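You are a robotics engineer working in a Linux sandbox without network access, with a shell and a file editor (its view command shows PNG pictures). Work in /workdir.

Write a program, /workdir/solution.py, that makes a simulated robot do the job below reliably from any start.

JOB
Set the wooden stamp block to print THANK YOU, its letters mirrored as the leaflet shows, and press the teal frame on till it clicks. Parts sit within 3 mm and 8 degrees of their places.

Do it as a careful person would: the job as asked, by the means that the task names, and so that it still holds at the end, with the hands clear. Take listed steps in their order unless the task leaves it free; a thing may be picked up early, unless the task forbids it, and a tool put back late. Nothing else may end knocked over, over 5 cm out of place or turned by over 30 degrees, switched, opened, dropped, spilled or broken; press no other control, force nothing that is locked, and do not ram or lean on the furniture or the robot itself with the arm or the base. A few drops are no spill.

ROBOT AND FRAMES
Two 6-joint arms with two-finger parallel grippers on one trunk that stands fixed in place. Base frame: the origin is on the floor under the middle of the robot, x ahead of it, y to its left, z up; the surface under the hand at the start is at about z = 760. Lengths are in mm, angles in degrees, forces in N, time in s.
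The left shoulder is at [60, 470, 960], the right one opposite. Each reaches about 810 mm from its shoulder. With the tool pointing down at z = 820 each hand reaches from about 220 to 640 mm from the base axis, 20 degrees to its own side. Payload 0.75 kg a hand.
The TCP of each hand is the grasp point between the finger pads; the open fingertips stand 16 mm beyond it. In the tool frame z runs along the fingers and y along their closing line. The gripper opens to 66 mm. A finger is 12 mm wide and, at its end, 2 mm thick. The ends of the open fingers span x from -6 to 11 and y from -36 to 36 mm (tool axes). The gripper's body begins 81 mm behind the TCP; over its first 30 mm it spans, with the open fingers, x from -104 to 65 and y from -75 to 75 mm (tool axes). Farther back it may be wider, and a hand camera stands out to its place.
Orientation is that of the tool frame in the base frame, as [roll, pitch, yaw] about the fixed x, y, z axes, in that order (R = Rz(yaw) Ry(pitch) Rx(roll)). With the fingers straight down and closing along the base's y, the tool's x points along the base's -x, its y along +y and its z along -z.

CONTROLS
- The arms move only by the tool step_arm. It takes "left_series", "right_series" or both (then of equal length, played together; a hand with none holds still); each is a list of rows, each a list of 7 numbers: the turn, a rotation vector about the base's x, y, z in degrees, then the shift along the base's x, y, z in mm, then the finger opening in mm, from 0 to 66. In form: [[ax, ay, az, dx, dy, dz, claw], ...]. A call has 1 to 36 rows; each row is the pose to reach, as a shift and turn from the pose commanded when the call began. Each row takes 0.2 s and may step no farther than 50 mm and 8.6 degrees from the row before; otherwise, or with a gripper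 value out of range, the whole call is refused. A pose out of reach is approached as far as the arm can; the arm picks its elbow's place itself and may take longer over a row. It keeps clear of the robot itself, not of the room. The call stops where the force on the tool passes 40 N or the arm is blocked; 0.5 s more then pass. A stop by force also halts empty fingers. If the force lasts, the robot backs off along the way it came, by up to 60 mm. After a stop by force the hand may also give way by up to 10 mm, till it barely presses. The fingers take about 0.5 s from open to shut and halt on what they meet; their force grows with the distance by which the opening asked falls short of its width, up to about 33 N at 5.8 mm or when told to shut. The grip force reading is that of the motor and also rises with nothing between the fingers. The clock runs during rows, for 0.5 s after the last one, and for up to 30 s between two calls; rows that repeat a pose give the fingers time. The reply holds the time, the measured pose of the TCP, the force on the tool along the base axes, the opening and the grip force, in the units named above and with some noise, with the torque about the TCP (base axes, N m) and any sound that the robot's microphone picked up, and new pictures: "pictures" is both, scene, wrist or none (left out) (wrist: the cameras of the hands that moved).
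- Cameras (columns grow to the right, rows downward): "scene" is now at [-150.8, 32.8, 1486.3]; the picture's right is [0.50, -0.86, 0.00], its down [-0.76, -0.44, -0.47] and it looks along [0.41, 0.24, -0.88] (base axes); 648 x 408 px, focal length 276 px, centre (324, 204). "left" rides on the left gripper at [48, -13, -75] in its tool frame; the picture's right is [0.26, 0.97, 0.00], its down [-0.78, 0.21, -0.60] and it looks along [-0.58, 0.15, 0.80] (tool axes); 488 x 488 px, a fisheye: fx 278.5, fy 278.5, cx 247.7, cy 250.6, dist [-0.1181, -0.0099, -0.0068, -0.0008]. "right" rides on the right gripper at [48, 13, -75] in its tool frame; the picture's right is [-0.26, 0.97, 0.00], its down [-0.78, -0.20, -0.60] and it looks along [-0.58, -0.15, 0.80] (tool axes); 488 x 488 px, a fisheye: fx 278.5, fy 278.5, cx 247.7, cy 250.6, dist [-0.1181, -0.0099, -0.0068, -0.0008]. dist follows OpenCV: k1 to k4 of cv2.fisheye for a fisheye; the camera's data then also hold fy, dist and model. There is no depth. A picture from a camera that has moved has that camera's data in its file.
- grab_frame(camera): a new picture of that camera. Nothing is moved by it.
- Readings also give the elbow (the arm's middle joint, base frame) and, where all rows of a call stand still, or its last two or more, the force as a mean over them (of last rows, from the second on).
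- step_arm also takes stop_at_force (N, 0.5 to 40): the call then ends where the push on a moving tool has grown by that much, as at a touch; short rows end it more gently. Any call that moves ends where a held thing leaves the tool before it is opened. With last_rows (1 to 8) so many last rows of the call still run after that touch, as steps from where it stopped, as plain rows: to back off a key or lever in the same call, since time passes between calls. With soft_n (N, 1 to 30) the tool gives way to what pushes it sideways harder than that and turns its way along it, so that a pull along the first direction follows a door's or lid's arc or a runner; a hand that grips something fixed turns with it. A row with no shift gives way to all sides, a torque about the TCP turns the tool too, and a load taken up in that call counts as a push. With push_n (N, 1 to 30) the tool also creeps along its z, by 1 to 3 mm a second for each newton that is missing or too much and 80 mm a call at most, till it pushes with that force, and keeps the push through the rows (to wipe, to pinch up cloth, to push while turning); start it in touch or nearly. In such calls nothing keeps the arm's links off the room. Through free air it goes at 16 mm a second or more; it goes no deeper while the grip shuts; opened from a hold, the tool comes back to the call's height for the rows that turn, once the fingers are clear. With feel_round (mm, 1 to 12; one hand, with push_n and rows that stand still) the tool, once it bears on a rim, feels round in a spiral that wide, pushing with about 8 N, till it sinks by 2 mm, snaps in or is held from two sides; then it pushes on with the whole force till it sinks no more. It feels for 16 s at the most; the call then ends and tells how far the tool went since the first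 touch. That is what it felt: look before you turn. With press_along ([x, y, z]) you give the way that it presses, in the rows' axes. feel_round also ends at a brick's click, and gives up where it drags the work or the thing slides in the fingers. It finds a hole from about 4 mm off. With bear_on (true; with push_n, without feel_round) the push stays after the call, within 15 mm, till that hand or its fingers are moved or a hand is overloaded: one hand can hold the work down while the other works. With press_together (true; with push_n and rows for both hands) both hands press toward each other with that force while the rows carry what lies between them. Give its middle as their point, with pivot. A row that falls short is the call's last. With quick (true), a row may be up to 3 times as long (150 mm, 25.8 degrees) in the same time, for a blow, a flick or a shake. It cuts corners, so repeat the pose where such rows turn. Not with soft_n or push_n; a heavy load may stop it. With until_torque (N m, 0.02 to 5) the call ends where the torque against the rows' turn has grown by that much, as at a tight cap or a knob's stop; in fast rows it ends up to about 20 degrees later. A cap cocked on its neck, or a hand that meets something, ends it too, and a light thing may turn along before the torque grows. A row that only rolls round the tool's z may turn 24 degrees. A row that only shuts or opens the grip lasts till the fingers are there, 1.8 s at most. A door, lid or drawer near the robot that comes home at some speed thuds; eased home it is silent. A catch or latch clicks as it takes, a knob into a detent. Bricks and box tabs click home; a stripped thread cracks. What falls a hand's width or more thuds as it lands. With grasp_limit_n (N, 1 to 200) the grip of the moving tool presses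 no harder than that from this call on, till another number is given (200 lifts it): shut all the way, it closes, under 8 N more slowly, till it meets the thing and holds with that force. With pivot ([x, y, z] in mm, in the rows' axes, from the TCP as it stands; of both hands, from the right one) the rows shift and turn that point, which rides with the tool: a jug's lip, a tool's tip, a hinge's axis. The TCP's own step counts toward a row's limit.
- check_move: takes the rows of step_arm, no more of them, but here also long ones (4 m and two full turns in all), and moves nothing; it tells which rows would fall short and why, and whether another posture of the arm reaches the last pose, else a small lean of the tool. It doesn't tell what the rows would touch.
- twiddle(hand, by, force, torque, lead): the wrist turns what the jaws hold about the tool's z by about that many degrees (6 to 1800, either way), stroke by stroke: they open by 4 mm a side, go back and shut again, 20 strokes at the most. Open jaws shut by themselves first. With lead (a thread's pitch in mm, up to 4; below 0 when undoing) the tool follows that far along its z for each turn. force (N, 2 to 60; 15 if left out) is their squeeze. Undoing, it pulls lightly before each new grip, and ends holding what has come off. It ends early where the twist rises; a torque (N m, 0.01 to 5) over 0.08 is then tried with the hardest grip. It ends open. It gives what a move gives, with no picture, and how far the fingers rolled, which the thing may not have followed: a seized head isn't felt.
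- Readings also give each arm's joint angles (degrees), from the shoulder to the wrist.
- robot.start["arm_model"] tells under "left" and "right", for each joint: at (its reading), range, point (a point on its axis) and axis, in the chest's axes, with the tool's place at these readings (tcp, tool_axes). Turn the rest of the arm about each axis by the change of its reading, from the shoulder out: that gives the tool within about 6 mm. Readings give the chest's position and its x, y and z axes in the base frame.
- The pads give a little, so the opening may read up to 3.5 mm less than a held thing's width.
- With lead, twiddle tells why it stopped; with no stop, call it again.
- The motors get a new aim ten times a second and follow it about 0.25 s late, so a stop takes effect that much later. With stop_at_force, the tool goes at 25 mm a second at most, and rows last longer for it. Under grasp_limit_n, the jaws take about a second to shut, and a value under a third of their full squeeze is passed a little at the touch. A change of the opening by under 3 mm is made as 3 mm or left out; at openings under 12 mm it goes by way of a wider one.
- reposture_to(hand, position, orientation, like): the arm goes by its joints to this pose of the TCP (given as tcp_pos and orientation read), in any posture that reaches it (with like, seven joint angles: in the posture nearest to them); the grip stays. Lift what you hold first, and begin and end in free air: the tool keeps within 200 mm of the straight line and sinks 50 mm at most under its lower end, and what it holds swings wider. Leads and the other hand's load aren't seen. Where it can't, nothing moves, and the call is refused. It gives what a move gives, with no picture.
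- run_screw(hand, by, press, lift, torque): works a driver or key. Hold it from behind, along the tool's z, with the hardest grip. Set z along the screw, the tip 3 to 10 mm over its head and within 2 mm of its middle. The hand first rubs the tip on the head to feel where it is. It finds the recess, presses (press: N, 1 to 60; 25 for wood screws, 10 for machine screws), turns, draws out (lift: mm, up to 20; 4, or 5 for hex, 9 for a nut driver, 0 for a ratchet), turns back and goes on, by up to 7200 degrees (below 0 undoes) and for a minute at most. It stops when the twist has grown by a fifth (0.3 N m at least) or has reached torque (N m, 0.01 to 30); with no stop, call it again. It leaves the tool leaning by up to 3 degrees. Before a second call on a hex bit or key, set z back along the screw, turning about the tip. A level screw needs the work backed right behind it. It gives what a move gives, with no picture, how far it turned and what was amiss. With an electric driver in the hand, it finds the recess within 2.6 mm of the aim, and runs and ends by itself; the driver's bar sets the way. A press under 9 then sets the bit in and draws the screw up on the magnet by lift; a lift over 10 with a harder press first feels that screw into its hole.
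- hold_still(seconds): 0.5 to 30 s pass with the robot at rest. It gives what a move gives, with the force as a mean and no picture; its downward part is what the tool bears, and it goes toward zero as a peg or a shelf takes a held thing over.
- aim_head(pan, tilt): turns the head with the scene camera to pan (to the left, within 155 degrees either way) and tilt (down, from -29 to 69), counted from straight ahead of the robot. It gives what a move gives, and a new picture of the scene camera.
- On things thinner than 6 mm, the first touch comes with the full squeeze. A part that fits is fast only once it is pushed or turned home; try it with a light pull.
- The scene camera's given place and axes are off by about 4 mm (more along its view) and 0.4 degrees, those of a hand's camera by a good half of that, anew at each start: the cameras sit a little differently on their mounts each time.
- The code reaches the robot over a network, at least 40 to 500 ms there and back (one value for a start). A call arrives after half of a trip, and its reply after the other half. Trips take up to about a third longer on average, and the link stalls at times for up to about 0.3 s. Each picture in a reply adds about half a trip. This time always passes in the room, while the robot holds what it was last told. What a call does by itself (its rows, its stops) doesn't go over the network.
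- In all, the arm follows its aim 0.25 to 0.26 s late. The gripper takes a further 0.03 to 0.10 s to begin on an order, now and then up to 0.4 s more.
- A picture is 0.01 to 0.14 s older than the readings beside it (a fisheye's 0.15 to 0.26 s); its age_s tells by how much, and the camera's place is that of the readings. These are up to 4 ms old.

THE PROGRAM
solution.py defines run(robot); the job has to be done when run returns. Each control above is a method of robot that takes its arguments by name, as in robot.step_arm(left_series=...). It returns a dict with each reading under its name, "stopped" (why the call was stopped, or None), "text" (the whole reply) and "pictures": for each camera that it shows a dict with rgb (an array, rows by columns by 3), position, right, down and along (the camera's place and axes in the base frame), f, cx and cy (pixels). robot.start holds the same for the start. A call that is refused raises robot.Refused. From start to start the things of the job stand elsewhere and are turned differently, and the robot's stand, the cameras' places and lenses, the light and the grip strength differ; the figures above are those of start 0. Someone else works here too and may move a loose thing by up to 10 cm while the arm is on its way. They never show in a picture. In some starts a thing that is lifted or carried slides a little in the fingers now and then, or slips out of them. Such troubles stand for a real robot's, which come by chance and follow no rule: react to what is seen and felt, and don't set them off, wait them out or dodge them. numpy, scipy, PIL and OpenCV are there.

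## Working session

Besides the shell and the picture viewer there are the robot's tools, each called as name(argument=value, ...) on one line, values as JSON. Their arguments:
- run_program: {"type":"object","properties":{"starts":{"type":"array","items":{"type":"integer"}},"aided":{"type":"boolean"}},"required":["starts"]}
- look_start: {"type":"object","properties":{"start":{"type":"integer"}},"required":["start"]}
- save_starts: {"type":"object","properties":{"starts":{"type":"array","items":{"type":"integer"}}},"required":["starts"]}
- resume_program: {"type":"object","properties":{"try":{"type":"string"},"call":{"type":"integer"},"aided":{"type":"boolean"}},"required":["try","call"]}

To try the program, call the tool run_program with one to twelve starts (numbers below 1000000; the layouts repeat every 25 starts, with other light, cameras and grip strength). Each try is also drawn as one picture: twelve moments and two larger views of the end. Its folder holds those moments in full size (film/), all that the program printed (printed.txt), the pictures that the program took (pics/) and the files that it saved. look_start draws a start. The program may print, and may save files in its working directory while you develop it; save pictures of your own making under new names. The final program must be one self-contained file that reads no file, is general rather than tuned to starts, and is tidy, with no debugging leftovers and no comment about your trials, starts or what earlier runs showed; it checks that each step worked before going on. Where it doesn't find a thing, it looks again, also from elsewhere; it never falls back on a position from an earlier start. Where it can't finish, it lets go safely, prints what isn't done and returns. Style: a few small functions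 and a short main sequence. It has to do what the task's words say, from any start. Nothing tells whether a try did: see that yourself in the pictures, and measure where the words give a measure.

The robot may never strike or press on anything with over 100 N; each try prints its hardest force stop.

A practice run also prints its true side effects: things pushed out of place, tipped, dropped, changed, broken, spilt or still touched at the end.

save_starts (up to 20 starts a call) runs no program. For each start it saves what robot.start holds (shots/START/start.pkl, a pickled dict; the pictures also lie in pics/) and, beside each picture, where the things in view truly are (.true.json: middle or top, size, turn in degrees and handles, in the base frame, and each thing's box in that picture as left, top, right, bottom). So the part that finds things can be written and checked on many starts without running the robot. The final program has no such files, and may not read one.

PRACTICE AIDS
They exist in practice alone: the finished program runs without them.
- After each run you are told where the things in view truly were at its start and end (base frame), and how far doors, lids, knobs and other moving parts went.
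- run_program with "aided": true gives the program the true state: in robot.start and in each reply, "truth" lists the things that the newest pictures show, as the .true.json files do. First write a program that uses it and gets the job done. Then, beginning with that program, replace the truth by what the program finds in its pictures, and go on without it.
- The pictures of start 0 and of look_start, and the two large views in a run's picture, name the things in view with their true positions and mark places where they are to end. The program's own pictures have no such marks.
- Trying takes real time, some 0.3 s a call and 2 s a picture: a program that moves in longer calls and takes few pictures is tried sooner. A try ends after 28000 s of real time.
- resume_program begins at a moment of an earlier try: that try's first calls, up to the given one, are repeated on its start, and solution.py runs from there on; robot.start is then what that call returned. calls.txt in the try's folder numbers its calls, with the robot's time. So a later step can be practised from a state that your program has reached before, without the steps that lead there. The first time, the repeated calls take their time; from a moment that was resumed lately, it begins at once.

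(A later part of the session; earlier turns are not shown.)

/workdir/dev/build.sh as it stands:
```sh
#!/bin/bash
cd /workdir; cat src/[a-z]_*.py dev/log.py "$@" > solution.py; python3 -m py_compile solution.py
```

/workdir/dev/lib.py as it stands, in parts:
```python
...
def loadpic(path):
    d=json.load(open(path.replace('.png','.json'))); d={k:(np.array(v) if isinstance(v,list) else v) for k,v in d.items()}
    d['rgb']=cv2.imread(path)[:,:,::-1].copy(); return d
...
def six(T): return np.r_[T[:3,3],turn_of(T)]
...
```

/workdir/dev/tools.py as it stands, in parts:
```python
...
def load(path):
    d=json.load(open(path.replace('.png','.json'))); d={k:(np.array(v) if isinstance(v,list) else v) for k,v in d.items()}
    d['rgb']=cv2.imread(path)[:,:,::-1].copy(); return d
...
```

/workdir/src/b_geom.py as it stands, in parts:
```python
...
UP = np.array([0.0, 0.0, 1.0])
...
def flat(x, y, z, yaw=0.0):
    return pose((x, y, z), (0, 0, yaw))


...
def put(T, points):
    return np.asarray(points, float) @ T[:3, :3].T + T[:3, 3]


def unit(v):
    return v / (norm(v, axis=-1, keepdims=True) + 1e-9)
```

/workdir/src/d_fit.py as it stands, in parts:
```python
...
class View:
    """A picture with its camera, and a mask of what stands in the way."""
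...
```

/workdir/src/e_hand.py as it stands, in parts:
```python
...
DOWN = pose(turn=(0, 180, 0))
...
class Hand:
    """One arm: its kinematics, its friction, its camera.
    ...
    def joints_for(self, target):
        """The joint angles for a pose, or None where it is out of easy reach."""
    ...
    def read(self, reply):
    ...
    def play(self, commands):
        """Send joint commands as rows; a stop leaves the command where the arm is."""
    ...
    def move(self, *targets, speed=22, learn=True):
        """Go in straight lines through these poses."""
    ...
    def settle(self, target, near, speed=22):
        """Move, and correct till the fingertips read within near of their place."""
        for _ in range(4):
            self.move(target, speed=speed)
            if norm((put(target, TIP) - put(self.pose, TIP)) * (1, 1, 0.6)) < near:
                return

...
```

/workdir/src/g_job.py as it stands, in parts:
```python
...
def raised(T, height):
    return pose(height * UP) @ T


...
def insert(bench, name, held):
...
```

```bash
cd /workdir; cat > dev/show.py <<'E'
import sys; sys.path.insert(0,'/workdir/dev')
from lib import *
np.set_printoptions(precision=1, suppress=True, linewidth=200,formatter={'float':lambda x:f'{x:5.1f}'})
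def loadlog(run): return pickle.load(open(glob.glob(f'/workdir/runs/{run}')[0]+'/log.pkl','rb'))
def views(run):
    L=loadlog(run); out=[]
    for e in L:
        if e['kind']=='look':
            f=glob.glob(f"/workdir/runs/{run}/pics/{e['call']:03d}_{e['side']}.png")
            e['file']=f[0] if f else None; e['fits']=[]; out.append(e)
        elif out and 'T' in e: out[-1]['fits'].append(e)
    return out
def getview(e):
    v=View(loadpic(e['file'])); v.camera=e['pose']@e['mount']; return v
if __name__=='__main__':
    kinds=sys.argv[2].split(','); lo,hi=(int(sys.argv[3]),int(sys.argv[4])) if len(sys.argv)>3 else (0,1e9)
    for e in loadlog(sys.argv[1]):
        if not lo<=e['call']<=hi: continue
        k=e['kind']
        if k=='call':
            if e['extra'] and 'extra' in kinds: print(e['call'],e['extra'])
            continue
        if k not in kinds: continue
        if k=='follow': print(e['call'],e['side'],e['n'],'miss',e['miss'],'dq',e['goal']-e['q0']); continue
        print(e['call'],k,' '.join(f'{a}={six(b) if np.shape(b)==(4,4) and a!="held" else six(DOWN@b) if a=="held" else round(b,2) if isinstance(b,float) else b}' for a,b in e.items() if a not in('kind','call')))
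E
python3 dev/show.py 011_start0 letter,block,rel,start,end,extra,follow | cut -c1-170; python3 dev/show.py 011_start1 letter,block,rel,start,end,extra,held; ls runs/011_start0/pics | head -20
```

```text
1 right 13 miss [ -0.7  -0.2   7.0] dq [-10.9 -20.2  47.3   0.0 -27.7 -10.9]
2 right 1 miss [ -2.7  -1.5   1.1] dq [ -0.0   0.5   0.9  -0.0  -2.0  -0.0]
3 left 30 miss [ -1.6   2.5  -2.9] dq [ -3.4  15.3   0.9  -0.0 -17.0 -93.3]
4 block share=0.76 T=[441.1 167.8 781.7   0.9  -0.6 -89.5]
5 left 9 miss [ -0.6  -1.1   4.8] dq [ -3.7 -24.2  37.8  -1.3 -15.5  -3.0]
6 right 15 miss [  0.7   0.5 -12.1] dq [ 12.4  40.9 -68.5   0.0  27.2  12.5]
7 right 1 miss [ -0.7  -0.3 -11.9] dq [  0.0  -1.7   0.8  -0.0  -0.1   0.2]
8 right 1 miss [ -0.2   0.3  -3.1] dq [ -0.1  -1.7   0.8   0.1  -0.5   0.1]
10 letter name=T score=0.99 share=0.85 T=[417.2 -32.5 766.8   1.1   0.4 -89.7]
11 right 28 miss [ -1.5  -1.4  -3.9] dq [  4.4   6.6   0.6   0.1  -7.7  93.7]
13 letter name=T score=0.96 share=0.85 T=[420.7 -31.9 764.3  -1.5   0.5 -90.1]
14 right 4 miss [ -0.9  -2.4  -0.2] dq [ -0.6   3.1  -1.5   0.7  -1.7  -0.5]
15 right 1 miss [  0.6  -1.2  -1.7] dq [ -0.1   0.3  -0.6   0.5  -0.0  -0.3]
16 letter name=T score=0.95 share=0.83 T=[421.7 -31.8 763.4  -0.8   1.5 -90.1]
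17 right 3 miss [ -0.4   0.1  -0.2] dq [ -0.4   1.7   0.0   1.2  -1.6  -0.8]
19 right 5 miss [  0.4  -0.5  -3.7] dq [ -0.0  -3.1  -2.1  -0.0   5.3   0.1]
20 right 9 miss [ -0.8  -1.5   0.5] dq [ 10.8 -11.0  20.6  -0.2 -10.1  10.2]
21 right 5 miss [ -1.4  -1.5   1.6] dq [  0.0   3.6   0.8  -0.1  -4.5  -0.0]
22 right 3 miss [  0.1  -0.9  -0.0] dq [  0.0   0.4   0.1   0.0  -0.5  -0.0]
23 right 3 miss [ -0.6  -0.8  -0.3] dq [  0.0   0.4   0.1   0.0  -0.5  -0.0]
24 right 3 miss [  0.0  -0.1   2.9] dq [  0.0   0.4   0.1   0.0  -0.5  -0.0]
26 right 3 miss [ -0.6  -0.6   1.5] dq [ -0.0  -4.5  -1.8  -0.0   6.3   0.1]
27 right 18 miss [  1.5   2.8   9.8] dq [-27.5 -37.8  50.0   0.1 -12.2 -27.7]
28 right 1 miss [ -0.6   0.9   2.8] dq [ -0.3   1.6   0.1   0.0  -0.1  -0.8]
29 left 20 miss [ -2.0   4.3 -10.2] dq [ 28.9  44.8 -60.4  -0.7  15.5  29.2]
30 left 1 miss [ -1.1   3.1  -7.0] dq [  0.1  -0.5  -1.1  -0.1   0.7  -0.0]
31 left 1 miss [ -0.7   1.7  -4.8] dq [  0.1  -0.5  -0.5  -0.0   0.2  -0.0]
33 letter name=T score=0.98 share=0.63 T=[307.7 -12.3 758.1   0.2  -1.0 -88.8]
34 left 4 miss [  0.2  -0.5   0.8] dq [  0.5   0.6   3.3  -0.1  -4.7   1.3]
35 letter name=T score=0.96 share=0.66 T=[306.7 -11.7 757.9  -0.3  -0.4 -89.2]
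36 left 4 miss [ -0.4   0.1  -0.1] dq [  0.0   1.7   0.6  -0.0  -2.1  -0.3]
38 left 5 miss [ -1.4   1.4  -4.0] dq [  0.0  -3.6  -1.6   0.0   5.2  -0.1]
39 left 1 miss [ -0.3   0.4  -2.1] dq [  0.0  -0.8  -0.6   0.0   1.4  -0.0]
40 left 13 miss [  0.0  -1.5   2.6] dq [-20.2  -3.3   4.2  -5.7  -1.9 -18.4]
41 block share=0.72 T=[437.0 167.0 781.5   0.5  -1.2 -89.6]
41 rel name=T T=[  1.6   2.6  41.3   2.2   5.1  -0.0] held=[ -3.3   0.2 -28.4  -0.2   0.8   0.0]
42 left 3 miss [  1.2  -1.6   1.2] dq [ -0.0  -1.2   5.2  -0.8  -6.0   0.8]
43 left 1 miss [ -0.3  -0.3   0.0] dq [ -0.0  -0.3   0.8  -0.0  -0.5   0.1]
44 left 3 miss [  0.9   0.1   1.0] dq [ -0.1   1.0   0.4  -0.0  -1.3  -0.1]
45 block share=0.67 T=[436.0 167.2 782.3   0.0   0.7 -89.7]
45 rel name=T T=[ -2.2   2.6  18.0   4.7   3.2   0.4] held=[ -3.3   0.2 -28.4  -0.4   0.7   0.1]
46 left 4 miss [ -2.4  -0.1  -1.6] dq [  0.1   1.4  -1.1  -0.0   0.7  -0.3]
47 left 2 miss [ -1.7  -0.7  -0.4] dq [ -0.1  -0.0  -0.3  -0.1   0.0   0.0]
48 left 1 miss [ -0.9  -0.4  -0.2] dq [ -0.2   0.0  -0.2  -0.0   0.0  -0.3]
49 left 1 miss [  0.6  -0.5  -0.1] dq [ -0.1  -0.0   0.0  -0.0  -0.1  -0.3]
49 start T=[ -1.3   2.4   9.9   3.9   4.0   0.4]
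50 left 15 miss [  4.9   2.2   6.6] dq [  0.5   0.7   0.9  -0.2  -1.6   0.4]
50 end T=[ -1.0   3.8   6.1   4.5   4.0  -0.1] force=14.6
51 block share=0.69 T=[436.4 166.9 781.6  -0.0   0.1 -89.8]
51 rel name=T T=[ -1.2   3.6   6.2   4.1   5.0  -0.3] held=[ -3.5   0.1 -28.5  -0.9   1.6  -0.3]
52 left 3 miss [  4.4  -2.5   0.0] dq [ -0.2  -1.7   1.1   0.9  -0.0  -0.4]
53 left 2 miss [  0.9   0.3   1.1] dq [  0.2  -0.4   0.7  -0.1   0.5   0.3]
54 block share=0.68 T=[436.6 166.5 782.0   0.1   0.2 -89.8]
54 rel name=T T=[ -2.6   2.3  17.6   3.9   3.6   0.3] held=[ -3.6  -0.1 -28.3  -1.1   1.6  -0.0]
55 left 4 miss [  0.2   1.7  -0.4] dq [  0.3   0.8   0.0  -0.4  -0.7   0.2]
56 left 1 miss [ -1.0   1.3  -2.9] dq [  0.1   0.0  -0.1   0.0  -0.1  -0.2]
57 left 2 miss [  0.5  -1.1  -0.3] dq [ -0.0  -0.3  -0.1   0.2  -0.1  -0.2]
58 left 1 miss [  0.6  -1.1   0.0] dq [ -0.0  -0.1   0.2  -0.0   0.1   0.1]
58 start T=[ -0.6   2.4  10.0   4.2   3.8  -0.1]
59 left 16 miss [  3.3   1.7   6.5] dq [  0.4   0.9   0.4  -0.1  -1.0   0.7]
59 end T=[ -0.4   2.1   6.0   4.4   3.7   0.2] force=10.9
60 block share=0.69 T=[436.6 166.3 781.6  -0.0   0.3 -89.7]
60 rel name=T T=[ -0.2   2.2   6.4   4.7   3.0   0.2] held=[ -3.3   0.1 -28.3  -0.9   1.1   0.1]
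61 left 3 miss [ -3.0  -2.2  -0.7] dq [ -0.0  -0.3  -1.6   0.0   3.1  -0.5]
62 left 1 miss [  0.5  -0.3  -0.2] dq [ -0.3  -0.2   0.2  -0.2  -0.4  -0.0]
63 block share=0.67 T=[437.0 166.1 781.5   0.1  -0.2 -89.7]
63 rel name=T T=[ -1.8   1.9  15.9   3.4   4.8  -0.3] held=[ -3.5  -0.1 -28.4  -1.2   1.8   0.1]
64 left 3 miss [  0.5  -0.6   1.1] dq [ -0.1  -0.3   1.7   0.0  -2.5   0.4]
64 start T=[ -1.2   2.3  11.1   4.1   4.0  -0.0]
65 left 16 miss [  3.4   3.5   6.9] dq [  0.4   0.9   0.6  -0.0  -1.5   0.7]
65 end T=[ -2.3   2.3   6.4   4.5   4.1   0.0] force=13.8
66 block share=0.68 T=[437.0 166.1 781.4  -0.2   0.2 -89.8]
66 rel name=T T=[ -2.3   2.5   6.4   5.2   4.8  -0.0] held=[ -3.5   0.2 -28.9  -0.7   2.4  -0.0]
67 left 3 miss [ -2.0   1.4  -1.8] dq [ -0.5  -0.7  -0.9   1.8   1.8  -1.5]
68 left 1 miss [ -1.1   2.1  -1.3] dq [ -0.1   0.2  -0.8   0.3   0.4  -0.0]
69 left 1 miss [ -0.9  -0.4  -0.3] dq [  0.1   0.2  -0.7  -0.1   0.3   0.0]
70 block share=0.7 T=[436.8 166.2 781.5   0.1  -0.3 -89.7]
70 rel name=T T=[ -1.4   1.0  16.1   3.3   3.9  -0.0] held=[ -3.6   0.0 -28.6  -1.2   2.3   0.2]
71 left 3 miss [  2.2  -1.8   1.9] dq [  0.1   0.3   0.8  -0.7  -1.5   0.6]
72 left 2 miss [  1.8  -2.1   2.6] dq [  0.1  -0.2   0.9  -0.2  -0.4   0.2]
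73 left 2 miss [  1.1  -1.0   1.1] dq [ -0.0  -0.0   0.6   0.0  -0.2  -0.1]
74 left 1 miss [ -0.9   1.1  -2.0] dq [ -0.0   0.1   0.1   0.1   0.2  -0.1]
74 start T=[ -3.0   0.8   8.0   3.9   4.2  -0.0]
75 left 14 miss [  2.8   2.7   6.6] dq [  0.5   0.9   0.1   0.0  -1.2   0.6]
75 end T=[ -1.4   1.6   6.1   4.2   4.1   0.2] force=15.3
76 block share=0.71 T=[437.3 165.8 781.7  -0.1   0.1 -89.7]
76 rel name=T T=[ -2.0   0.9   5.9   4.2   4.9   0.3] held=[ -3.7   0.0 -28.8  -1.3   3.2   0.3]
77 left 3 miss [ -1.4   0.8  -0.4] dq [ -0.4  -1.2   0.0   1.1   0.6  -1.3]
78 block share=0.69 T=[437.3 165.9 781.9   0.0   0.2 -89.7]
78 rel name=T T=[ -2.6   0.3  16.3   4.0   3.8   0.2] held=[ -3.7  -0.1 -28.6  -1.3   2.7   0.4]
79 left 3 miss [ -1.4   1.9  -1.8] dq [  0.0   1.0  -0.6  -0.2  -0.3  -0.0]
80 left 2 miss [ -0.9   1.4  -0.9] dq [  0.2   0.2  -0.8  -0.4   0.5   0.3]
81 left 1 miss [  2.9  -2.7   4.3] dq [  0.0  -0.1  -0.1  -0.0  -0.3   0.0]
82 left 3 miss [  3.0  -2.7   4.8] dq [  0.0  -0.1   1.0  -0.1  -0.5   0.2]
82 start T=[  1.1   4.9  14.8   4.5   3.5  -0.1]
83 left 20 miss [  4.9   1.0   6.4] dq [  0.5   1.1   1.0  -0.2  -1.3   0.9]
83 end T=[  0.3   3.8   5.9   4.7   3.7   0.3] force=14.2
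84 block share=0.69 T=[437.6 165.5 781.8   0.1   0.0 -89.6]
84 rel name=T T=[  0.2   3.7   6.0   5.1   3.2   0.3] held=[ -3.6   0.1 -28.5  -0.9   2.3   0.5]
86 left 5 miss [ -2.4  -2.1  -1.8] dq [  0.0  -2.6  -1.4   0.3   3.9  -0.5]
87 block share=0.7 T=[437.4 165.0 781.5  -0.2  -0.0 -89.6]
87 rel name=T T=[  2.1  -3.4  -1.3   4.3   1.0  -2.3] share=0.52
88 left 14 miss [  5.1   0.7  10.4] dq [ -9.2 -38.2  50.2   5.7  -8.6 -11.4]
89 left 1 miss [  1.2   0.2   2.8] dq [  0.7   1.3   0.7  -0.3  -0.7   1.0]
90 right 31 miss [  1.7   0.5  -8.2] dq [ 12.3  41.4 -69.3   0.1  28.1 -77.1]
91 right 1 miss [ -0.1   1.1  -5.4] dq [  0.4  -0.7  -0.4  -0.8   1.1   0.8]
93 letter name=H score=0.98 share=0.84 T=[469.6 -32.2 764.6   1.1   0.2 -89.7]
94 right 26 miss [  2.8  -1.3  -3.6] dq [ -0.9  12.8 -11.2   3.9  -6.1  88.7]
3 block share=0.77 T=[400.4 117.6 781.0   2.2   0.2 -10.5]
9 letter name=T score=0.96 share=0.79 T=[419.8 -73.5 767.3   1.8   0.3 -87.4]
12 letter name=T score=0.96 share=0.88 T=[421.2 -70.4 763.1   2.0  -1.2 -87.0]
14 letter name=T score=0.94 share=0.86 T=[419.6 -71.2 762.5   1.5  -0.5 -87.3]
32 letter name=T score=0.96 share=0.75 T=[324.2 -14.6 757.9   1.5  -0.2 -92.4]
35 letter name=T score=0.95 share=0.73 T=[323.1 -14.9 757.9   1.3  -0.5 -92.2]
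44 held name=T share=0.72 T=[447.7 131.4 818.2   3.9   4.4 -10.9]
44 block share=0.75 T=[397.5 113.7 782.5   0.4   0.4 -10.2]
44 rel name=T T=[  4.0  -0.1  41.4   3.1   4.2  -0.8] held=[ -2.2   0.1 -26.9  -0.5   1.0  -0.6]
47 held name=T share=0.68 T=[441.7 134.7 793.5   5.0   2.5  -9.3]
47 block share=0.73 T=[398.0 113.0 783.0  -0.2  -0.5 -10.3]
47 rel name=T T=[ -2.7   2.7  15.7   5.0   3.5   1.0] held=[ -2.3   0.3 -26.3   0.2   0.1  -0.0]
49 start T=[ -1.4   2.4  11.1   4.0   3.9   0.3]
50 end T=[  0.2  -0.5  -0.2   4.1   4.2  -0.3] force=9.0
51 held name=T share=0.72 T=[444.0 130.9 777.6   3.9   3.3  -9.8]
51 block share=0.7 T=[397.3 113.4 783.0  -0.0   0.1 -10.6]
51 rel name=T T=[  0.6  -0.7   0.2   3.6   3.5   0.8] held=[ -2.1   0.0 -26.2  -0.4  -0.4   0.8]
54 block share=0.76 T=[396.9 113.2 782.1   0.1   0.3 -10.4]
54 rel name=T T=[  0.2  -0.1  -0.9   0.0   1.0  -0.1] share=0.66
60 letter name=H score=0.97 share=0.79 T=[467.0 -72.8 764.4   1.0  -1.8 -87.5]
000_left.json
000_left.png
000_right.json
000_right.png
000_scene.json
000_scene.png
005_left.json
005_left.png
012_right.json
012_right.png
016_right.json
016_right.png
019_right.json
019_right.png
042_left.json
042_left.png
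045_left.json
045_left.png
052_left.json
052_left.png
```

```bash
cd /workdir; cat > dev/x2.py <<'E'
def _run(robot):
    np.set_printoptions(precision=2, suppress=True, linewidth=170)
    h=Hand(robot,'left'); T=flat(450,160,860,-40)@DOWN; P=np.array([3,0,28.])
    rad=unit(np.array([390,-310,0.])); B=np.array([rad,np.cross(UP,rad),UP])
    at=lambda: B@(put(h.pose,P)-put(T,P))
    h.settle(raised(T,10),2); h.move(T,speed=3)
    def stats(n,f,k=12):
        E=[]
        for i in range(k): f(); E.append(np.r_[at(),h.joints[[0,1,2,3,4]]])
        E=np.array(E)[1:]; print(n,'mean',E[:,:3].mean(0),'sd',E.std(0),'step',np.diff(E[:,:3],axis=0).std(0))
    stats('hold',lambda:h.read(robot.hold_still(seconds=0.7)),8)
    stats('zero',lambda:h.play([h.command]*2),8)
    q=h.joints_for(T); c=h.command.copy(); up=h.joints_for(raised(T,10))-q; print(up,c-q)
    flip=np.array([0,-2.4,0,0,0,0])
    def cyc(u,fs): return lambda:h.play([c+u+flip]*2+[c+u*f for f in fs])
    stats('vert10 slow',cyc(up,[1,.8,.6,.45,.3,.2,.1,0,0]))
    stats('vert10 fast',cyc(up,[1,.5,0,0]))
    W=np.array([0.5,-1.2,-1.2,0.6,1.8,0.6])
    stats('all slow',cyc(W,[1,.8,.6,.45,.3,.2,.1,0,0]))
    stats('all fast',cyc(W,[1,.5,0,0]))
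    stats('all step',cyc(W,[1,1,0,0]))
    S=np.array([0,-1.,0,0,0,0])
    stats('shoulder',cyc(S,[1,.66,.33,0,0]))
    def ramp(j,st):
        def f(): h.play([h.command+np.eye(6)[j]*st]*2)
        return f
    stats('ramp sh',ramp(1,.15)); h.move(raised(T,10)); h.move(T,speed=3)
    stats('ramp wr',ramp(4,.15)); stats('ramp base',ramp(0,.06))
E
dev/build.sh dev/x2.py
```

```text
(no output)
```

run_program(starts=[17,23], aided=true)

```text
start 17: the program ran to its end; ended at 266 s after 130 calls; force stops 0; side effects: none; picture: runs/012_start17/film.png
truly, at the start (base frame, mm): wooden stamp block middle [409.0, 126.0, 772.0], turned -117.0 degrees; letter a block middle [470.0, -78.0, 776.0], turned -90.0 degrees; letter h block middle [470.0, -126.0, 776.0], turned -90.0 degrees; letter k block middle [470.0, -174.0, 776.0], turned -90.0 degrees; letter n block middle [470.0, -222.0, 776.0], turned -90.0 degrees; letter o block middle [420.0, -78.0, 776.0], turned -90.0 degrees; letter t block middle [420.0, -126.0, 776.0], turned -90.0 degrees; letter u block middle [420.0, -174.0, 776.0], turned -90.0 degrees; letter y block middle [420.0, -222.0, 776.0], turned -90.0 degrees; teal keeper frame middle [369.0, 337.0, 770.0], turned -156.0 degrees; green type tray middle [445.0, -150.0, 765.0], turned -90.0 degrees; scalloped lunch box front wall middle [363.0, -552.0, 913.0], turned to 71.9 degrees (shut 0.0, open 90.0); scalloped lunch box right front flap middle [272.0, -587.0, 899.0], turned to 82.6 degrees (shut 0.0, open 90.0); scalloped lunch box middle [365.0, -603.0, 820.0], turned -178.0 degrees; rubber stamp middle [605.0, -495.0, 799.0], turned -82.0 degrees
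truly, at the end (base frame, mm): wooden stamp block middle [409.0, 126.0, 772.0], turned -117.0 degrees; letter a block middle [470.0, -78.0, 776.0], turned -90.0 degrees; letter h block middle [470.0, -126.0, 776.0], turned -90.0 degrees; letter k block middle [470.0, -174.0, 776.0], turned -90.0 degrees; letter n block middle [470.0, -222.0, 776.0], turned -90.0 degrees; letter o block middle [420.0, -78.0, 776.0], turned -90.0 degrees; letter t block middle [420.0, -126.0, 776.0], turned -90.0 degrees; letter u block middle [420.0, -174.0, 776.0], turned -90.0 degrees; letter y block middle [420.0, -222.0, 776.0], turned -90.0 degrees; teal keeper frame middle [369.0, 337.0, 770.0], turned -156.0 degrees; green type tray middle [445.0, -150.0, 765.0], turned -90.0 degrees; scalloped lunch box front wall middle [363.0, -552.0, 913.0], turned to 71.9 degrees (shut 0.0, open 90.0); lid stamp leaflet middle [840.0, 171.0, 895.0], turned -88.0 degrees; scalloped lunch box right front flap middle [272.0, -587.0, 899.0], turned to 82.6 degrees (shut 0.0, open 90.0); scalloped lunch box middle [365.0, -603.0, 820.0], turned -178.0 degrees; rubber stamp middle [605.0, -495.0, 799.0], turned -82.0 degrees
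truly, parts that move: scalloped lunch box front wall turns from 0 (shut) to 90 (open) degrees: 71.9 at the start, 71.9 to 71.9 on the way, 71.9 at the end; scalloped lunch box right front flap turns from 0 (shut) to 90 (open) degrees: 82.6 at the start, 82.6 to 82.6 on the way, 82.6 at the end
hold mean [-3.53 -0.81 -3.12] sd [0.4  0.06 0.71 0.01 0.06 0.08 0.   0.05] step [0.16 0.05 0.1 ]
zero mean [-4.3  -0.96 -4.81] sd [0.14 0.09 0.4  0.01 0.04 0.03 0.   0.04] step [0.06 0.08 0.18]
[-0.   -0.75 -0.72  0.    1.47 -0.  ] [ 0.32  0.93  0.33 -0.43 -1.02  0.44]
vert10 slow mean [-2.13 -1.34 -1.1 ] sd [0.52 0.43 0.83 0.04 0.14 0.22 0.08 0.21] step [0.83 0.66 0.66]
vert10 fast mean [-2.07 -1.33 -0.59] sd [0.45 0.57 0.59 0.08 0.15 0.23 0.08 0.19] step [0.6  0.55 0.82]
all slow mean [-1.81 -3.27 -0.75] sd [0.35 0.53 0.67 0.08 0.1  0.13 0.08 0.13] step [0.41 0.8  0.85]
all fast mean [-2.07 -2.24 -0.38] sd [0.59 0.56 0.95 0.07 0.14 0.28 0.07 0.3 ] step [1.04 0.9  1.12]
all step mean [-1.81 -3.03 -0.86] sd [1.1  0.87 1.11 0.12 0.2  0.46 0.18 0.35] step [1.36 1.14 1.49]
shoulder mean [-2.19 -2.35 -1.59] sd [0.56 0.68 1.13 0.09 0.16 0.1  0.07 0.11] step [0.72 0.65 1.55]
ramp sh mean [ -5.44  -1.39 -11.88] sd [1.57 0.36 4.05 0.05 0.5  0.11 0.11 0.18] step [0.98 0.46 0.76]
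ramp wr mean [-4.8   1.42 -3.21] sd [2.1  0.16 0.51 0.02 0.05 0.1  0.08 0.55] step [0.82 0.2  0.5 ]
ramp base mean [-8.26 -0.96 -3.71] sd [0.41 1.11 0.4  0.13 0.06 0.18 0.   0.17] step [0.19 0.31 0.25]
cpu 1

start 23: the program ran to its end; ended at 233 s after 129 calls; force stops 0; side effects: none; picture: runs/012_start23/film.png
truly, at the start (base frame, mm): wooden stamp block middle [445.0, 86.0, 772.0], turned -106.0 degrees; letter a block middle [474.0, -73.0, 776.0], turned -94.0 degrees; letter h block middle [471.0, -121.0, 776.0], turned -94.0 degrees; letter k block middle [468.0, -169.0, 776.0], turned -94.0 degrees; letter n block middle [465.0, -217.0, 776.0], turned -94.0 degrees; letter o block middle [425.0, -70.0, 776.0], turned -94.0 degrees; letter t block middle [421.0, -118.0, 776.0], turned -94.0 degrees; letter u block middle [418.0, -166.0, 776.0], turned -94.0 degrees; letter y block middle [415.0, -214.0, 776.0], turned -94.0 degrees; teal keeper frame middle [457.0, 252.0, 772.0], turned 111.0 degrees; green type tray middle [445.0, -144.0, 765.0], turned -94.0 degrees; scalloped lunch box front wall middle [363.0, -552.0, 913.0], turned to 71.9 degrees (shut 0.0, open 90.0); scalloped lunch box right front flap middle [272.0, -587.0, 899.0], turned to 82.6 degrees (shut 0.0, open 90.0)
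truly, at the end (base frame, mm): wooden stamp block middle [445.0, 86.0, 772.0], turned -106.0 degrees; letter a block middle [474.0, -73.0, 776.0], turned -94.0 degrees; letter h block middle [471.0, -121.0, 776.0], turned -94.0 degrees; letter k block middle [468.0, -169.0, 776.0], turned -94.0 degrees; letter n block middle [465.0, -217.0, 776.0], turned -94.0 degrees; letter o block middle [425.0, -70.0, 776.0], turned -94.0 degrees; letter t block middle [421.0, -118.0, 776.0], turned -94.0 degrees; letter u block middle [418.0, -166.0, 776.0], turned -94.0 degrees; letter y block middle [415.0, -214.0, 776.0], turned -94.0 degrees; teal keeper frame middle [457.0, 252.0, 772.0], turned 111.0 degrees; green type tray middle [445.0, -144.0, 765.0], turned -94.0 degrees; lid stamp leaflet middle [800.0, 167.0, 895.0], turned -91.0 degrees; scalloped lunch box front wall middle [363.0, -552.0, 913.0], turned to 71.9 degrees (shut 0.0, open 90.0); scalloped lunch box right front flap middle [272.0, -587.0, 899.0], turned to 82.6 degrees (shut 0.0, open 90.0)
truly, parts that move: scalloped lunch box front wall turns from 0 (shut) to 90 (open) degrees: 71.9 at the start, 71.9 to 71.9 on the way, 71.9 at the end; scalloped lunch box right front flap turns from 0 (shut) to 90 (open) degrees: 82.6 at the start, 82.6 to 82.6 on the way, 82.6 at the end
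hold mean [-2.43 -1.12 -3.67] sd [0.47 0.42 1.99 0.07 0.06 0.32 0.05 0.4 ] step [0.1  0.31 1.11]
zero mean [-3.62 -1.54 -6.12] sd [0.14 0.06 0.16 0.01 0.02 0.03 0.   0.04] step [0.04 0.05 0.04]
[ 0.   -0.75 -0.72  0.    1.46 -0.  ] [ 0.31  0.79  0.12 -0.28 -0.76  0.13]
vert10 slow mean [-1.6  -1.77 -0.44] sd [0.41 0.29 0.35 0.02 0.07 0.14 0.06 0.15] step [0.57 0.28 0.44]
vert10 fast mean [-1.78 -1.61 -0.55] sd [0.33 0.24 0.54 0.03 0.11 0.12 0.08 0.13] step [0.53 0.29 0.87]
all slow mean [-1.1  -3.61 -0.51] sd [0.26 0.23 0.31 0.03 0.1  0.17 0.05 0.17] step [0.45 0.39 0.29]
all fast mean [-1.36 -3.72  0.21] sd [0.45 0.4  0.29 0.04 0.12 0.18 0.07 0.11] step [0.54 0.68 0.55]
all step mean [-1.63 -3.65 -0.4 ] sd [0.4  0.56 0.4  0.05 0.1  0.16 0.09 0.14] step [0.48 0.64 0.58]
shoulder mean [-2.29 -1.87 -1.97] sd [0.87 0.19 1.16 0.02 0.14 0.12 0.05 0.13] step [0.97 0.26 1.44]
ramp sh mean [ -5.66  -1.84 -11.5 ] sd [1.64 0.11 4.32 0.02 0.51 0.06 0.04 0.17] step [1.06 0.17 1.51]
ramp wr mean [-4.87 -0.61 -2.12] sd [2.68 0.45 0.68 0.05 0.07 0.11 0.11 0.65] step [1.08 0.39 0.37]
ramp base mean [-8.61 -2.94 -2.79] sd [0.42 1.5  0.28 0.17 0.06 0.09 0.03 0.14] step [0.39 0.37 0.2 ]
cpu 1
```

```bash
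cd /workdir; ls -la . src dev; cat src/a_head.py src/b_geom.py src/c_model.py src/d_fit.py
```

```text
.:
total 72
drwxr-xr-x  9 agent agent  4096 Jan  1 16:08 .
drwxr-xr-x 22 root  root   4096 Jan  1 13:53 ..
drwxr-xr-x  2 agent agent  4096 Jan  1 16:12 __pycache__
drwxr-xr-x  2 agent agent  4096 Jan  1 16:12 dev
drwxr-xr-x  2 agent agent  4096 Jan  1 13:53 pics
drwxr-xr-x 20 agent agent  4096 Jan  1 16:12 runs
drwxr-xr-x 29 agent agent  4096 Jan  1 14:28 shots
-rw-r--r--  1 agent agent 35428 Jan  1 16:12 solution.py
drwxr-xr-x  2 agent agent  4096 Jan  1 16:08 src
drwxr-xr-x  3 agent agent  4096 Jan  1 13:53 start0

dev:
total 80
drwxr-xr-x 2 agent agent 4096 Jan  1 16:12 .
drwxr-xr-x 9 agent agent 4096 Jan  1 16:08 ..
-rw-r--r-- 1 agent agent 1465 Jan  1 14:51 base.py
-rw-r--r-- 1 agent agent 3034 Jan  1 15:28 base2.py
-rwxr-xr-x 1 agent agent  109 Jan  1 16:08 build.sh
-rw-r--r-- 1 agent agent 1138 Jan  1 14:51 e1.py
-rw-r--r-- 1 agent agent  978 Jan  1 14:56 e2.py
-rw-r--r-- 1 agent agent  868 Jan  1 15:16 e3.py
-rw-r--r-- 1 agent agent 1503 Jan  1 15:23 e4.py
-rw-r--r-- 1 agent agent 2297 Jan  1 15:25 e5.py
-rw-r--r-- 1 agent agent 4423 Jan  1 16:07 glyphfit.py
-rw-r--r-- 1 agent agent 1195 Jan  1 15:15 kin.py
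-rw-r--r-- 1 agent agent 2034 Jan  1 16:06 lib.py
-rw-r--r-- 1 agent agent 1490 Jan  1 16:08 log.py
-rw-r--r-- 1 agent agent 1377 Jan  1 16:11 show.py
-rw-r--r-- 1 agent agent 1942 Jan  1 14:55 tools.py
-rw-r--r-- 1 agent agent 3210 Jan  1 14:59 v0.py
-rw-r--r-- 1 agent agent 1017 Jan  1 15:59 x1.py
-rw-r--r-- 1 agent agent 1459 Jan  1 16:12 x2.py

src:
total 56
drwxr-xr-x 2 agent agent 4096 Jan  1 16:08 .
drwxr-xr-x 9 agent agent 4096 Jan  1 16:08 ..
-rw-r--r-- 1 agent agent  402 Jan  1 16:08 a_head.py
-rw-r--r-- 1 agent agent 1090 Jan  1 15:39 b_geom.py
-rw-r--r-- 1 agent agent 4899 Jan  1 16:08 c_model.py
-rw-r--r-- 1 agent agent 5982 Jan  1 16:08 d_fit.py
-rw-r--r-- 1 agent agent 7736 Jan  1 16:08 e_hand.py
-rw-r--r-- 1 agent agent 3753 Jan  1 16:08 f_find.py
-rw-r--r-- 1 agent agent 8617 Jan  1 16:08 g_job.py
"""Set THANK YOU, mirrored, in the stamp block and press the keeper frame on.

Lengths are in mm and angles in degrees; poses are 4 x 4 matrices. The hand
cameras measure each part against its place, as the arms' readings are only
good for short steps.
"""
import copy
import math

import cv2
import numpy as np
from scipy.ndimage import gaussian_filter1d
from scipy.spatial.transform import Rotation


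# ---------------------------------------------------------------- poses

inv = np.linalg.inv
norm = np.linalg.norm
UP = np.array([0.0, 0.0, 1.0])


def pose(shift=(0, 0, 0), turn=(0, 0, 0)):
    """A pose from a shift and a rotation vector."""
    T = np.eye(4)
    T[:3, :3] = Rotation.from_rotvec(np.array(turn, float), degrees=True).as_matrix()
    T[:3, 3] = shift
    return T


def flat(x, y, z, yaw=0.0):
    return pose((x, y, z), (0, 0, yaw))


def pose_of_axes(origin, axes):
    u, _, v = np.linalg.svd(np.column_stack(axes))
    T = pose(origin)
    T[:3, :3] = u @ v
    return T


def turn_of(T):
    return Rotation.from_matrix(T[:3, :3]).as_rotvec(degrees=True)


def yaw_of(T):
    return math.degrees(math.atan2(T[1, 0] - T[0, 1], T[0, 0] + T[1, 1]))


def tilt_of(T):
    return math.degrees(math.acos(np.clip(T[2, 2], -1, 1)))


def wrap(angle, period=360):
    return (angle + period / 2) % period - period / 2


def put(T, points):
    return np.asarray(points, float) @ T[:3, :3].T + T[:3, 3]


def unit(v):
    return v / (norm(v, axis=-1, keepdims=True) + 1e-9)


# ---------------------------------------------------------------- shapes

TABLE = 760.0
BLOCK_HEIGHT, POCKET_DEPTH, LETTER_HEIGHT = 24.0, 5.5, 24.0
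# How a colour changes from outside an outline to inside it; ANY is any change.
WOOD, BRIGHT, DARK, RED, TEAL, ANY = ((0.8, 0, -0.8), (0.5, 0.5, 0), (-0.33, -0.33, -0.33),
                                      (0.9, -1.4, 0.5), (-1, 0.5, 0.5), (0, 0, 0))


def rectangle(half_x, half_y, x=0, y=0):
    return np.array([(-1, -1), (1, -1), (1, 1), (-1, 1)]) * (half_x, half_y) + (x, y)


def arc(half_x, half_y, start, end, y=0):
    angle = np.radians(np.linspace(start, end, 1 + abs(end - start) // 20))
    return [(half_x * math.cos(a), y + half_y * math.sin(a)) for a in angle]


def box(half_x, half_y, low, high):
    return np.array([(x, y, z) for x, y in rectangle(half_x, half_y) for z in (low, high)], float)


def edge(start, end, face_a, face_b, tint, gap):
    """Points along an edge, each with its two faces' normals and its tint."""
    start, end = np.array(start, float), np.array(end, float)
    count = max(1, int(norm(end - start) / gap) - 1)
    return [(start + (end - start) * (k + 1) / (count + 1), face_a, face_b, tint) for k in range(count)]


def rim(polygon, z, tint, gap, facing=UP):
    """The edges between a level face and its walls; a hole runs clockwise."""
    corners = np.array([(x, y, z) for x, y in polygon], float)
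    return [point for a, b in zip(corners, np.roll(corners, -1, 0))
            for point in edge(a, b, facing, unit(np.cross(b - a, UP)), tint, gap)]


def uprights(half_x, half_y, low, high, tint, gap):
    return [point for x, y in rectangle(half_x, half_y)
            for point in edge((x, y, low), (x, y, high), (np.sign(x), 0, 0), (0, np.sign(y), 0), tint, gap)]


def mirrored(half):
    return half + [(-x, y) for x, y in half[::-1] if x]


# The raised letters as seen from above, that is mirrored.
GLYPHS = {
    "T": [mirrored([(1.2, -6.9), (1.2, 4.45), (5.7, 4.45), (5.7, 6.8)])],
    "H": [mirrored([(3, -0.9), (3, -6.9), (5.8, -6.9), (5.8, 6.8), (3, 6.8), (3, 1.4)])],
    "A": [mirrored([(2.3, -3.5), (3.6, -6.9), (6.3, -6.9), (1.35, 6.8)]), [(-1.7, -1.15), (0, 4.6), (1.7, -1.15)]],
    "N": [[(-5.8, -6.9), (-2.8, -6.9), (3.35, 3.75), (3.35, -6.9), (5.8, -6.9), (5.8, 6.8), (2.8, 6.8),
           (-3.35, -3.85), (-3.35, 6.8), (-5.8, 6.8)]],
    "K": [[(6.2, -6.9), (6.2, 6.8), (3.6, 6.8), (3.6, 0.2), (-2.5, 6.8), (-5.85, 6.8), (0.1, 0.9), (-6.3, -6.9),
           (-3.2, -6.9), (1.7, -0.8), (3.6, -2), (3.6, -6.9)]],
    "Y": [mirrored([(1.3, -6.9), (1.3, -1.35), (6.2, 6.8), (3.45, 6.8), (0, 0.8)])],
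    "O": [arc(6.6, 6.9, 0, 340), arc(3.7, 4.6, 340, 0)],
    "U": [arc(5.85, 5.4, 180, 360, -1.6) + [(5.85, 6.8), (3.15, 6.8)] + arc(3.15, 3.1, 360, 180, -1.6)
          + [(-3.15, 6.8), (-5.85, 6.8)]],
}
FOOT = rim(rectangle(9, 9), 0, ANY, 1, -UP) + uprights(9, 9, 0, 3.5, ANY, 0.8)
BODY = uprights(7.1, 7.8, 10, 22, ANY, 2) + rim(rectangle(7.1, 7.8), 22, ANY, 2)
RELIEF = {name: [(point, top, unit(wall - 0.2 * UP), tint) for part in parts
                 for point, top, wall, tint in rim(part, LETTER_HEIGHT, RED, 0.8)]
          for name, parts in GLYPHS.items()}
LETTERS = {name: np.array(FOOT + BODY + relief) for name, relief in RELIEF.items()}
HELD_LETTERS = {name: np.array(FOOT + relief) for name, relief in RELIEF.items()}
BLOCK = np.array(rim(rectangle(59, 44), 0, WOOD, 3) + rim(rectangle(59, 44), -BLOCK_HEIGHT, WOOD, 6, -UP)
                 + uprights(59, 44, -BLOCK_HEIGHT, 0, WOOD, 4)
                 + [p for x in range(-42, 43, 21) for y in (-26.5, 26.5)
                    for p in rim(rectangle(9.75, 9.75, x, y)[::-1], 0, BRIGHT, 2.4)])


def finger(side, opening):
    """Corners of a wedge finger in the tool frame: inner and outer, at the tip and 46 mm back."""
    return np.array([(x, side * (opening / 2 + y), z) for x, y, z in (
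        (8.8, 0, 16), (-1, 0, 16), (8.8, 1.7, 16), (-1, 1.7, 16),
        (17.7, 2.4, -30), (-13.8, 2.4, -30), (17.7, 22.2, -30), (-13.8, 22.2, -30))])


def finger_edges(opening):
    edges = []
    for side in (-1, 1):
        c = finger(side, opening)
        inner, outer = unit(np.array((0, -side, -0.05))), unit(np.array((0, side, 0.45)))
        front, back = unit(np.array((1, 0, 0.19))), unit(np.array((-1, 0, 0.28)))
        edges += (edge(c[0], c[1], inner, UP, DARK, 1) + edge(c[1], (c[1] + c[5]) / 2, inner, back, DARK, 2)
                  + edge(c[2], (c[2] + c[6]) / 2, front, outer, DARK, 2))
    return np.array(edges)


def hand_parts(opening):
    """Convex pieces of the gripper that its own camera sees."""
    parts = []
    for side in (-1, 1):
        knuckle = [(x, side * (opening / 2 + y), z) for y in (4.5, 32)
                   for x, z in ((18, -30), (28, -36), (36, -52), (30, -72), (-20, -72), (-14, -30))]
        parts += [finger(side, opening), knuckle]
    return parts


# ---------------------------------------------------------------- pictures

class View:
    """A picture with its camera, and a mask of what stands in the way."""

    def __init__(self, picture):
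        self.lens = picture
        rgb = np.asarray(picture["rgb"], np.float32)
        pale = rgb.min(2) * (rgb.max(2) < 250)
        white = np.median(rgb[pale >= np.percentile(pale, 90)], axis=0) + 1
        self.rgb = rgb * np.clip(white.mean() / white, 0.75, 1.33)
        self.camera = pose_of_axes(picture["position"], [picture[k] for k in ("right", "down", "along")])
        self.hidden = np.zeros(self.rgb.shape[:2], np.float32)

    def pixels(self, points):
        lens, p = self.lens, put(inv(self.camera), points)
        side = norm(p[..., :2], axis=-1) + 1e-9
        angle = np.minimum(np.arctan2(side, p[..., 2]), 1.35)
        if "dist" in lens:
            radius = angle * (1 + sum(k * angle ** (2 * i + 2) for i, k in enumerate(lens["dist"])))
        else:
            radius = np.tan(angle)
        scale = lens["f"], lens.get("fy", lens["f"])
        return p[..., :2] * (radius / side)[..., None] * scale + (lens["cx"], lens["cy"])

    def sample(self, image, uv, outside=0):
        return cv2.remap(image, uv.astype(np.float32), None, cv2.INTER_LINEAR,
                         borderValue=(outside,) * 3)

    def plan(self, centre, half, step):
        """The level plane through centre as seen from above: colours, what is seen, places."""
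        ticks = np.arange(-half, half + step / 2, step)
        places = np.dstack([*np.meshgrid(ticks, ticks), np.zeros((len(ticks),) * 2)]) + centre
        uv = self.pixels(places)
        colours = self.sample(self.rgb, uv)
        return colours, (self.sample(self.hidden, uv, 1) < 0.5) & (colours.max(2) > 8), places

    def behind(self, bodies, margin=3):
        """This view with convex bodies, each given by its corners, standing in the way."""
        mask, share = np.zeros(self.hidden.shape, np.uint8), np.linspace(0, 1, 7)[:, None, None, None]
        for corners in bodies:
            uv = self.pixels(corners[:, None] * share + corners[None] * (1 - share)).reshape(-1, 2)
            cv2.fillConvexPoly(mask, cv2.convexHull(np.int32(uv.round())), 1)
        view = copy.copy(self)
        view.hidden = np.maximum(self.hidden, cv2.dilate(mask, np.ones((2 * margin + 1,) * 2)))
        return view


def edge_peaks(view, uv, normal, tint, reach):
    """Offsets and strengths of the clearest edges across each outline point."""
    steps = np.arange(-reach - 3, reach + 3.1, 0.5)
    line = uv[:, None] + steps[:, None] * normal[:, None]
    along = (normal[:, ::-1] * (1, -1))[:, None]
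    colours = sum(view.sample(view.rgb, line + k * along) for k in (-1.2, 0, 1.2)) / 3
    slope = -2 * gaussian_filter1d(colours, 1.6, axis=1, order=1)
    slope = np.where(tint.any(1)[:, None], np.einsum("nsc,nc->ns", slope, tint), norm(slope, axis=2) / 2)
    contrast = slope / (gaussian_filter1d(colours.max(2), 4, axis=1) + 25)
    a, b, c = slope[:, :-2], slope[:, 1:-1], slope[:, 2:]
    peak = (b > a) & (b >= c) & (abs(steps[1:-1]) <= reach) & (view.sample(view.hidden, line, 1)[:, 1:-1] < 0.5)
    offset = steps[1:-1] + 0.25 * (a - c) / np.where(peak, a - 2 * b + c, -1)
    contrast = np.where(peak, np.maximum(contrast[:, 1:-1], 0), 0)
    best = np.argsort(-contrast, axis=1)[:, :4]
    contrast = np.take_along_axis(contrast, best, 1)
    return np.take_along_axis(offset, best, 1), contrast ** 2 / (contrast ** 2 + 0.045 ** 2)


def seen_outline(view, T, edges):
    """The model's visible outline: pixels, outward normals, tints, pixels per unit of pose."""
    point, face_a, face_b, tint = edges.transpose(1, 0, 2)
    sight = unit(put(inv(T), view.camera[:3, 3]) - point)
    cos_a, cos_b = (face_a * sight).sum(1), (face_b * sight).sum(1)
    uv = view.pixels(put(T, point))
    keep = (np.minimum(cos_a, cos_b) < 0.04) & (np.maximum(cos_a, cos_b) > 0.15)
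    keep &= view.sample(view.hidden, uv[None], 1)[0] < 0.5
    flow = np.stack([view.pixels(put(T, point + step)) - uv for step in np.eye(3) * 0.1], 2) * 10
    normal = unit(np.einsum("nij,nj->ni", flow, np.cross(face_a, face_b)))[:, ::-1] * (1, -1)
    gain = np.einsum("ni,nij->nj", normal, flow)
    sign = np.sign((gain * np.where((cos_a < cos_b)[:, None], face_a, face_b)).sum(1))[:, None]
    gain = np.hstack([gain, np.radians(np.cross(point, gain))]) * sign
    return uv[keep], (normal * sign)[keep], tint[keep], gain[keep]


def fit(view, T, edges, spread):
    """Lay a model on the picture's edges, near T; spread is T's doubt (3 shifts, 3 turns).

    Gives the pose and the share of the outline that found an edge.
    """
    spread, total, share = np.array(spread, float), np.zeros(6), 0.0
    guesses = np.random.default_rng(0).normal(size=(120, 6)) * spread
    guesses[0] = 0
    for width, count in ((1, 120), (0.4, 40), (0.1, 1)):
        uv, normal, tint, gain = seen_outline(view, T, edges)
        if len(uv) < 12:
            return T, 0.0
        doubt = float(np.median(norm(gain * spread, axis=1))) * width
        offset, strength = edge_peaks(view, uv, normal, tint, int(min(30, 4 + 2.5 * doubt)))
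        step = guesses[:count] * width
        for radius in np.geomspace(max(1.2, min(5, 0.7 * doubt)), 0.8, 7):
            miss = offset - (step @ gain.T)[..., None]
            vote = strength * np.exp(-0.5 * (miss / radius) ** 2)
            weight = vote.max(2) / radius ** 2
            miss = (vote * miss).sum(2) / (vote.sum(2) + 1e-9)
            lhs = (weight[:, None] * gain.T) @ gain + np.diag(spread ** -2)
            rhs = (weight * miss) @ gain - (total + step) / spread ** 2
            step = step + np.linalg.solve(lhs, rhs[..., None])[..., 0]
        best = np.argmax(vote.max(2).sum(1) - 0.5 * (((total + step) / spread) ** 2).sum(1))
        T, total, share = T @ pose(step[best, :3], step[best, 3:]), total + step[best], vote[best].max(1).mean()
    return T, float(share)
```

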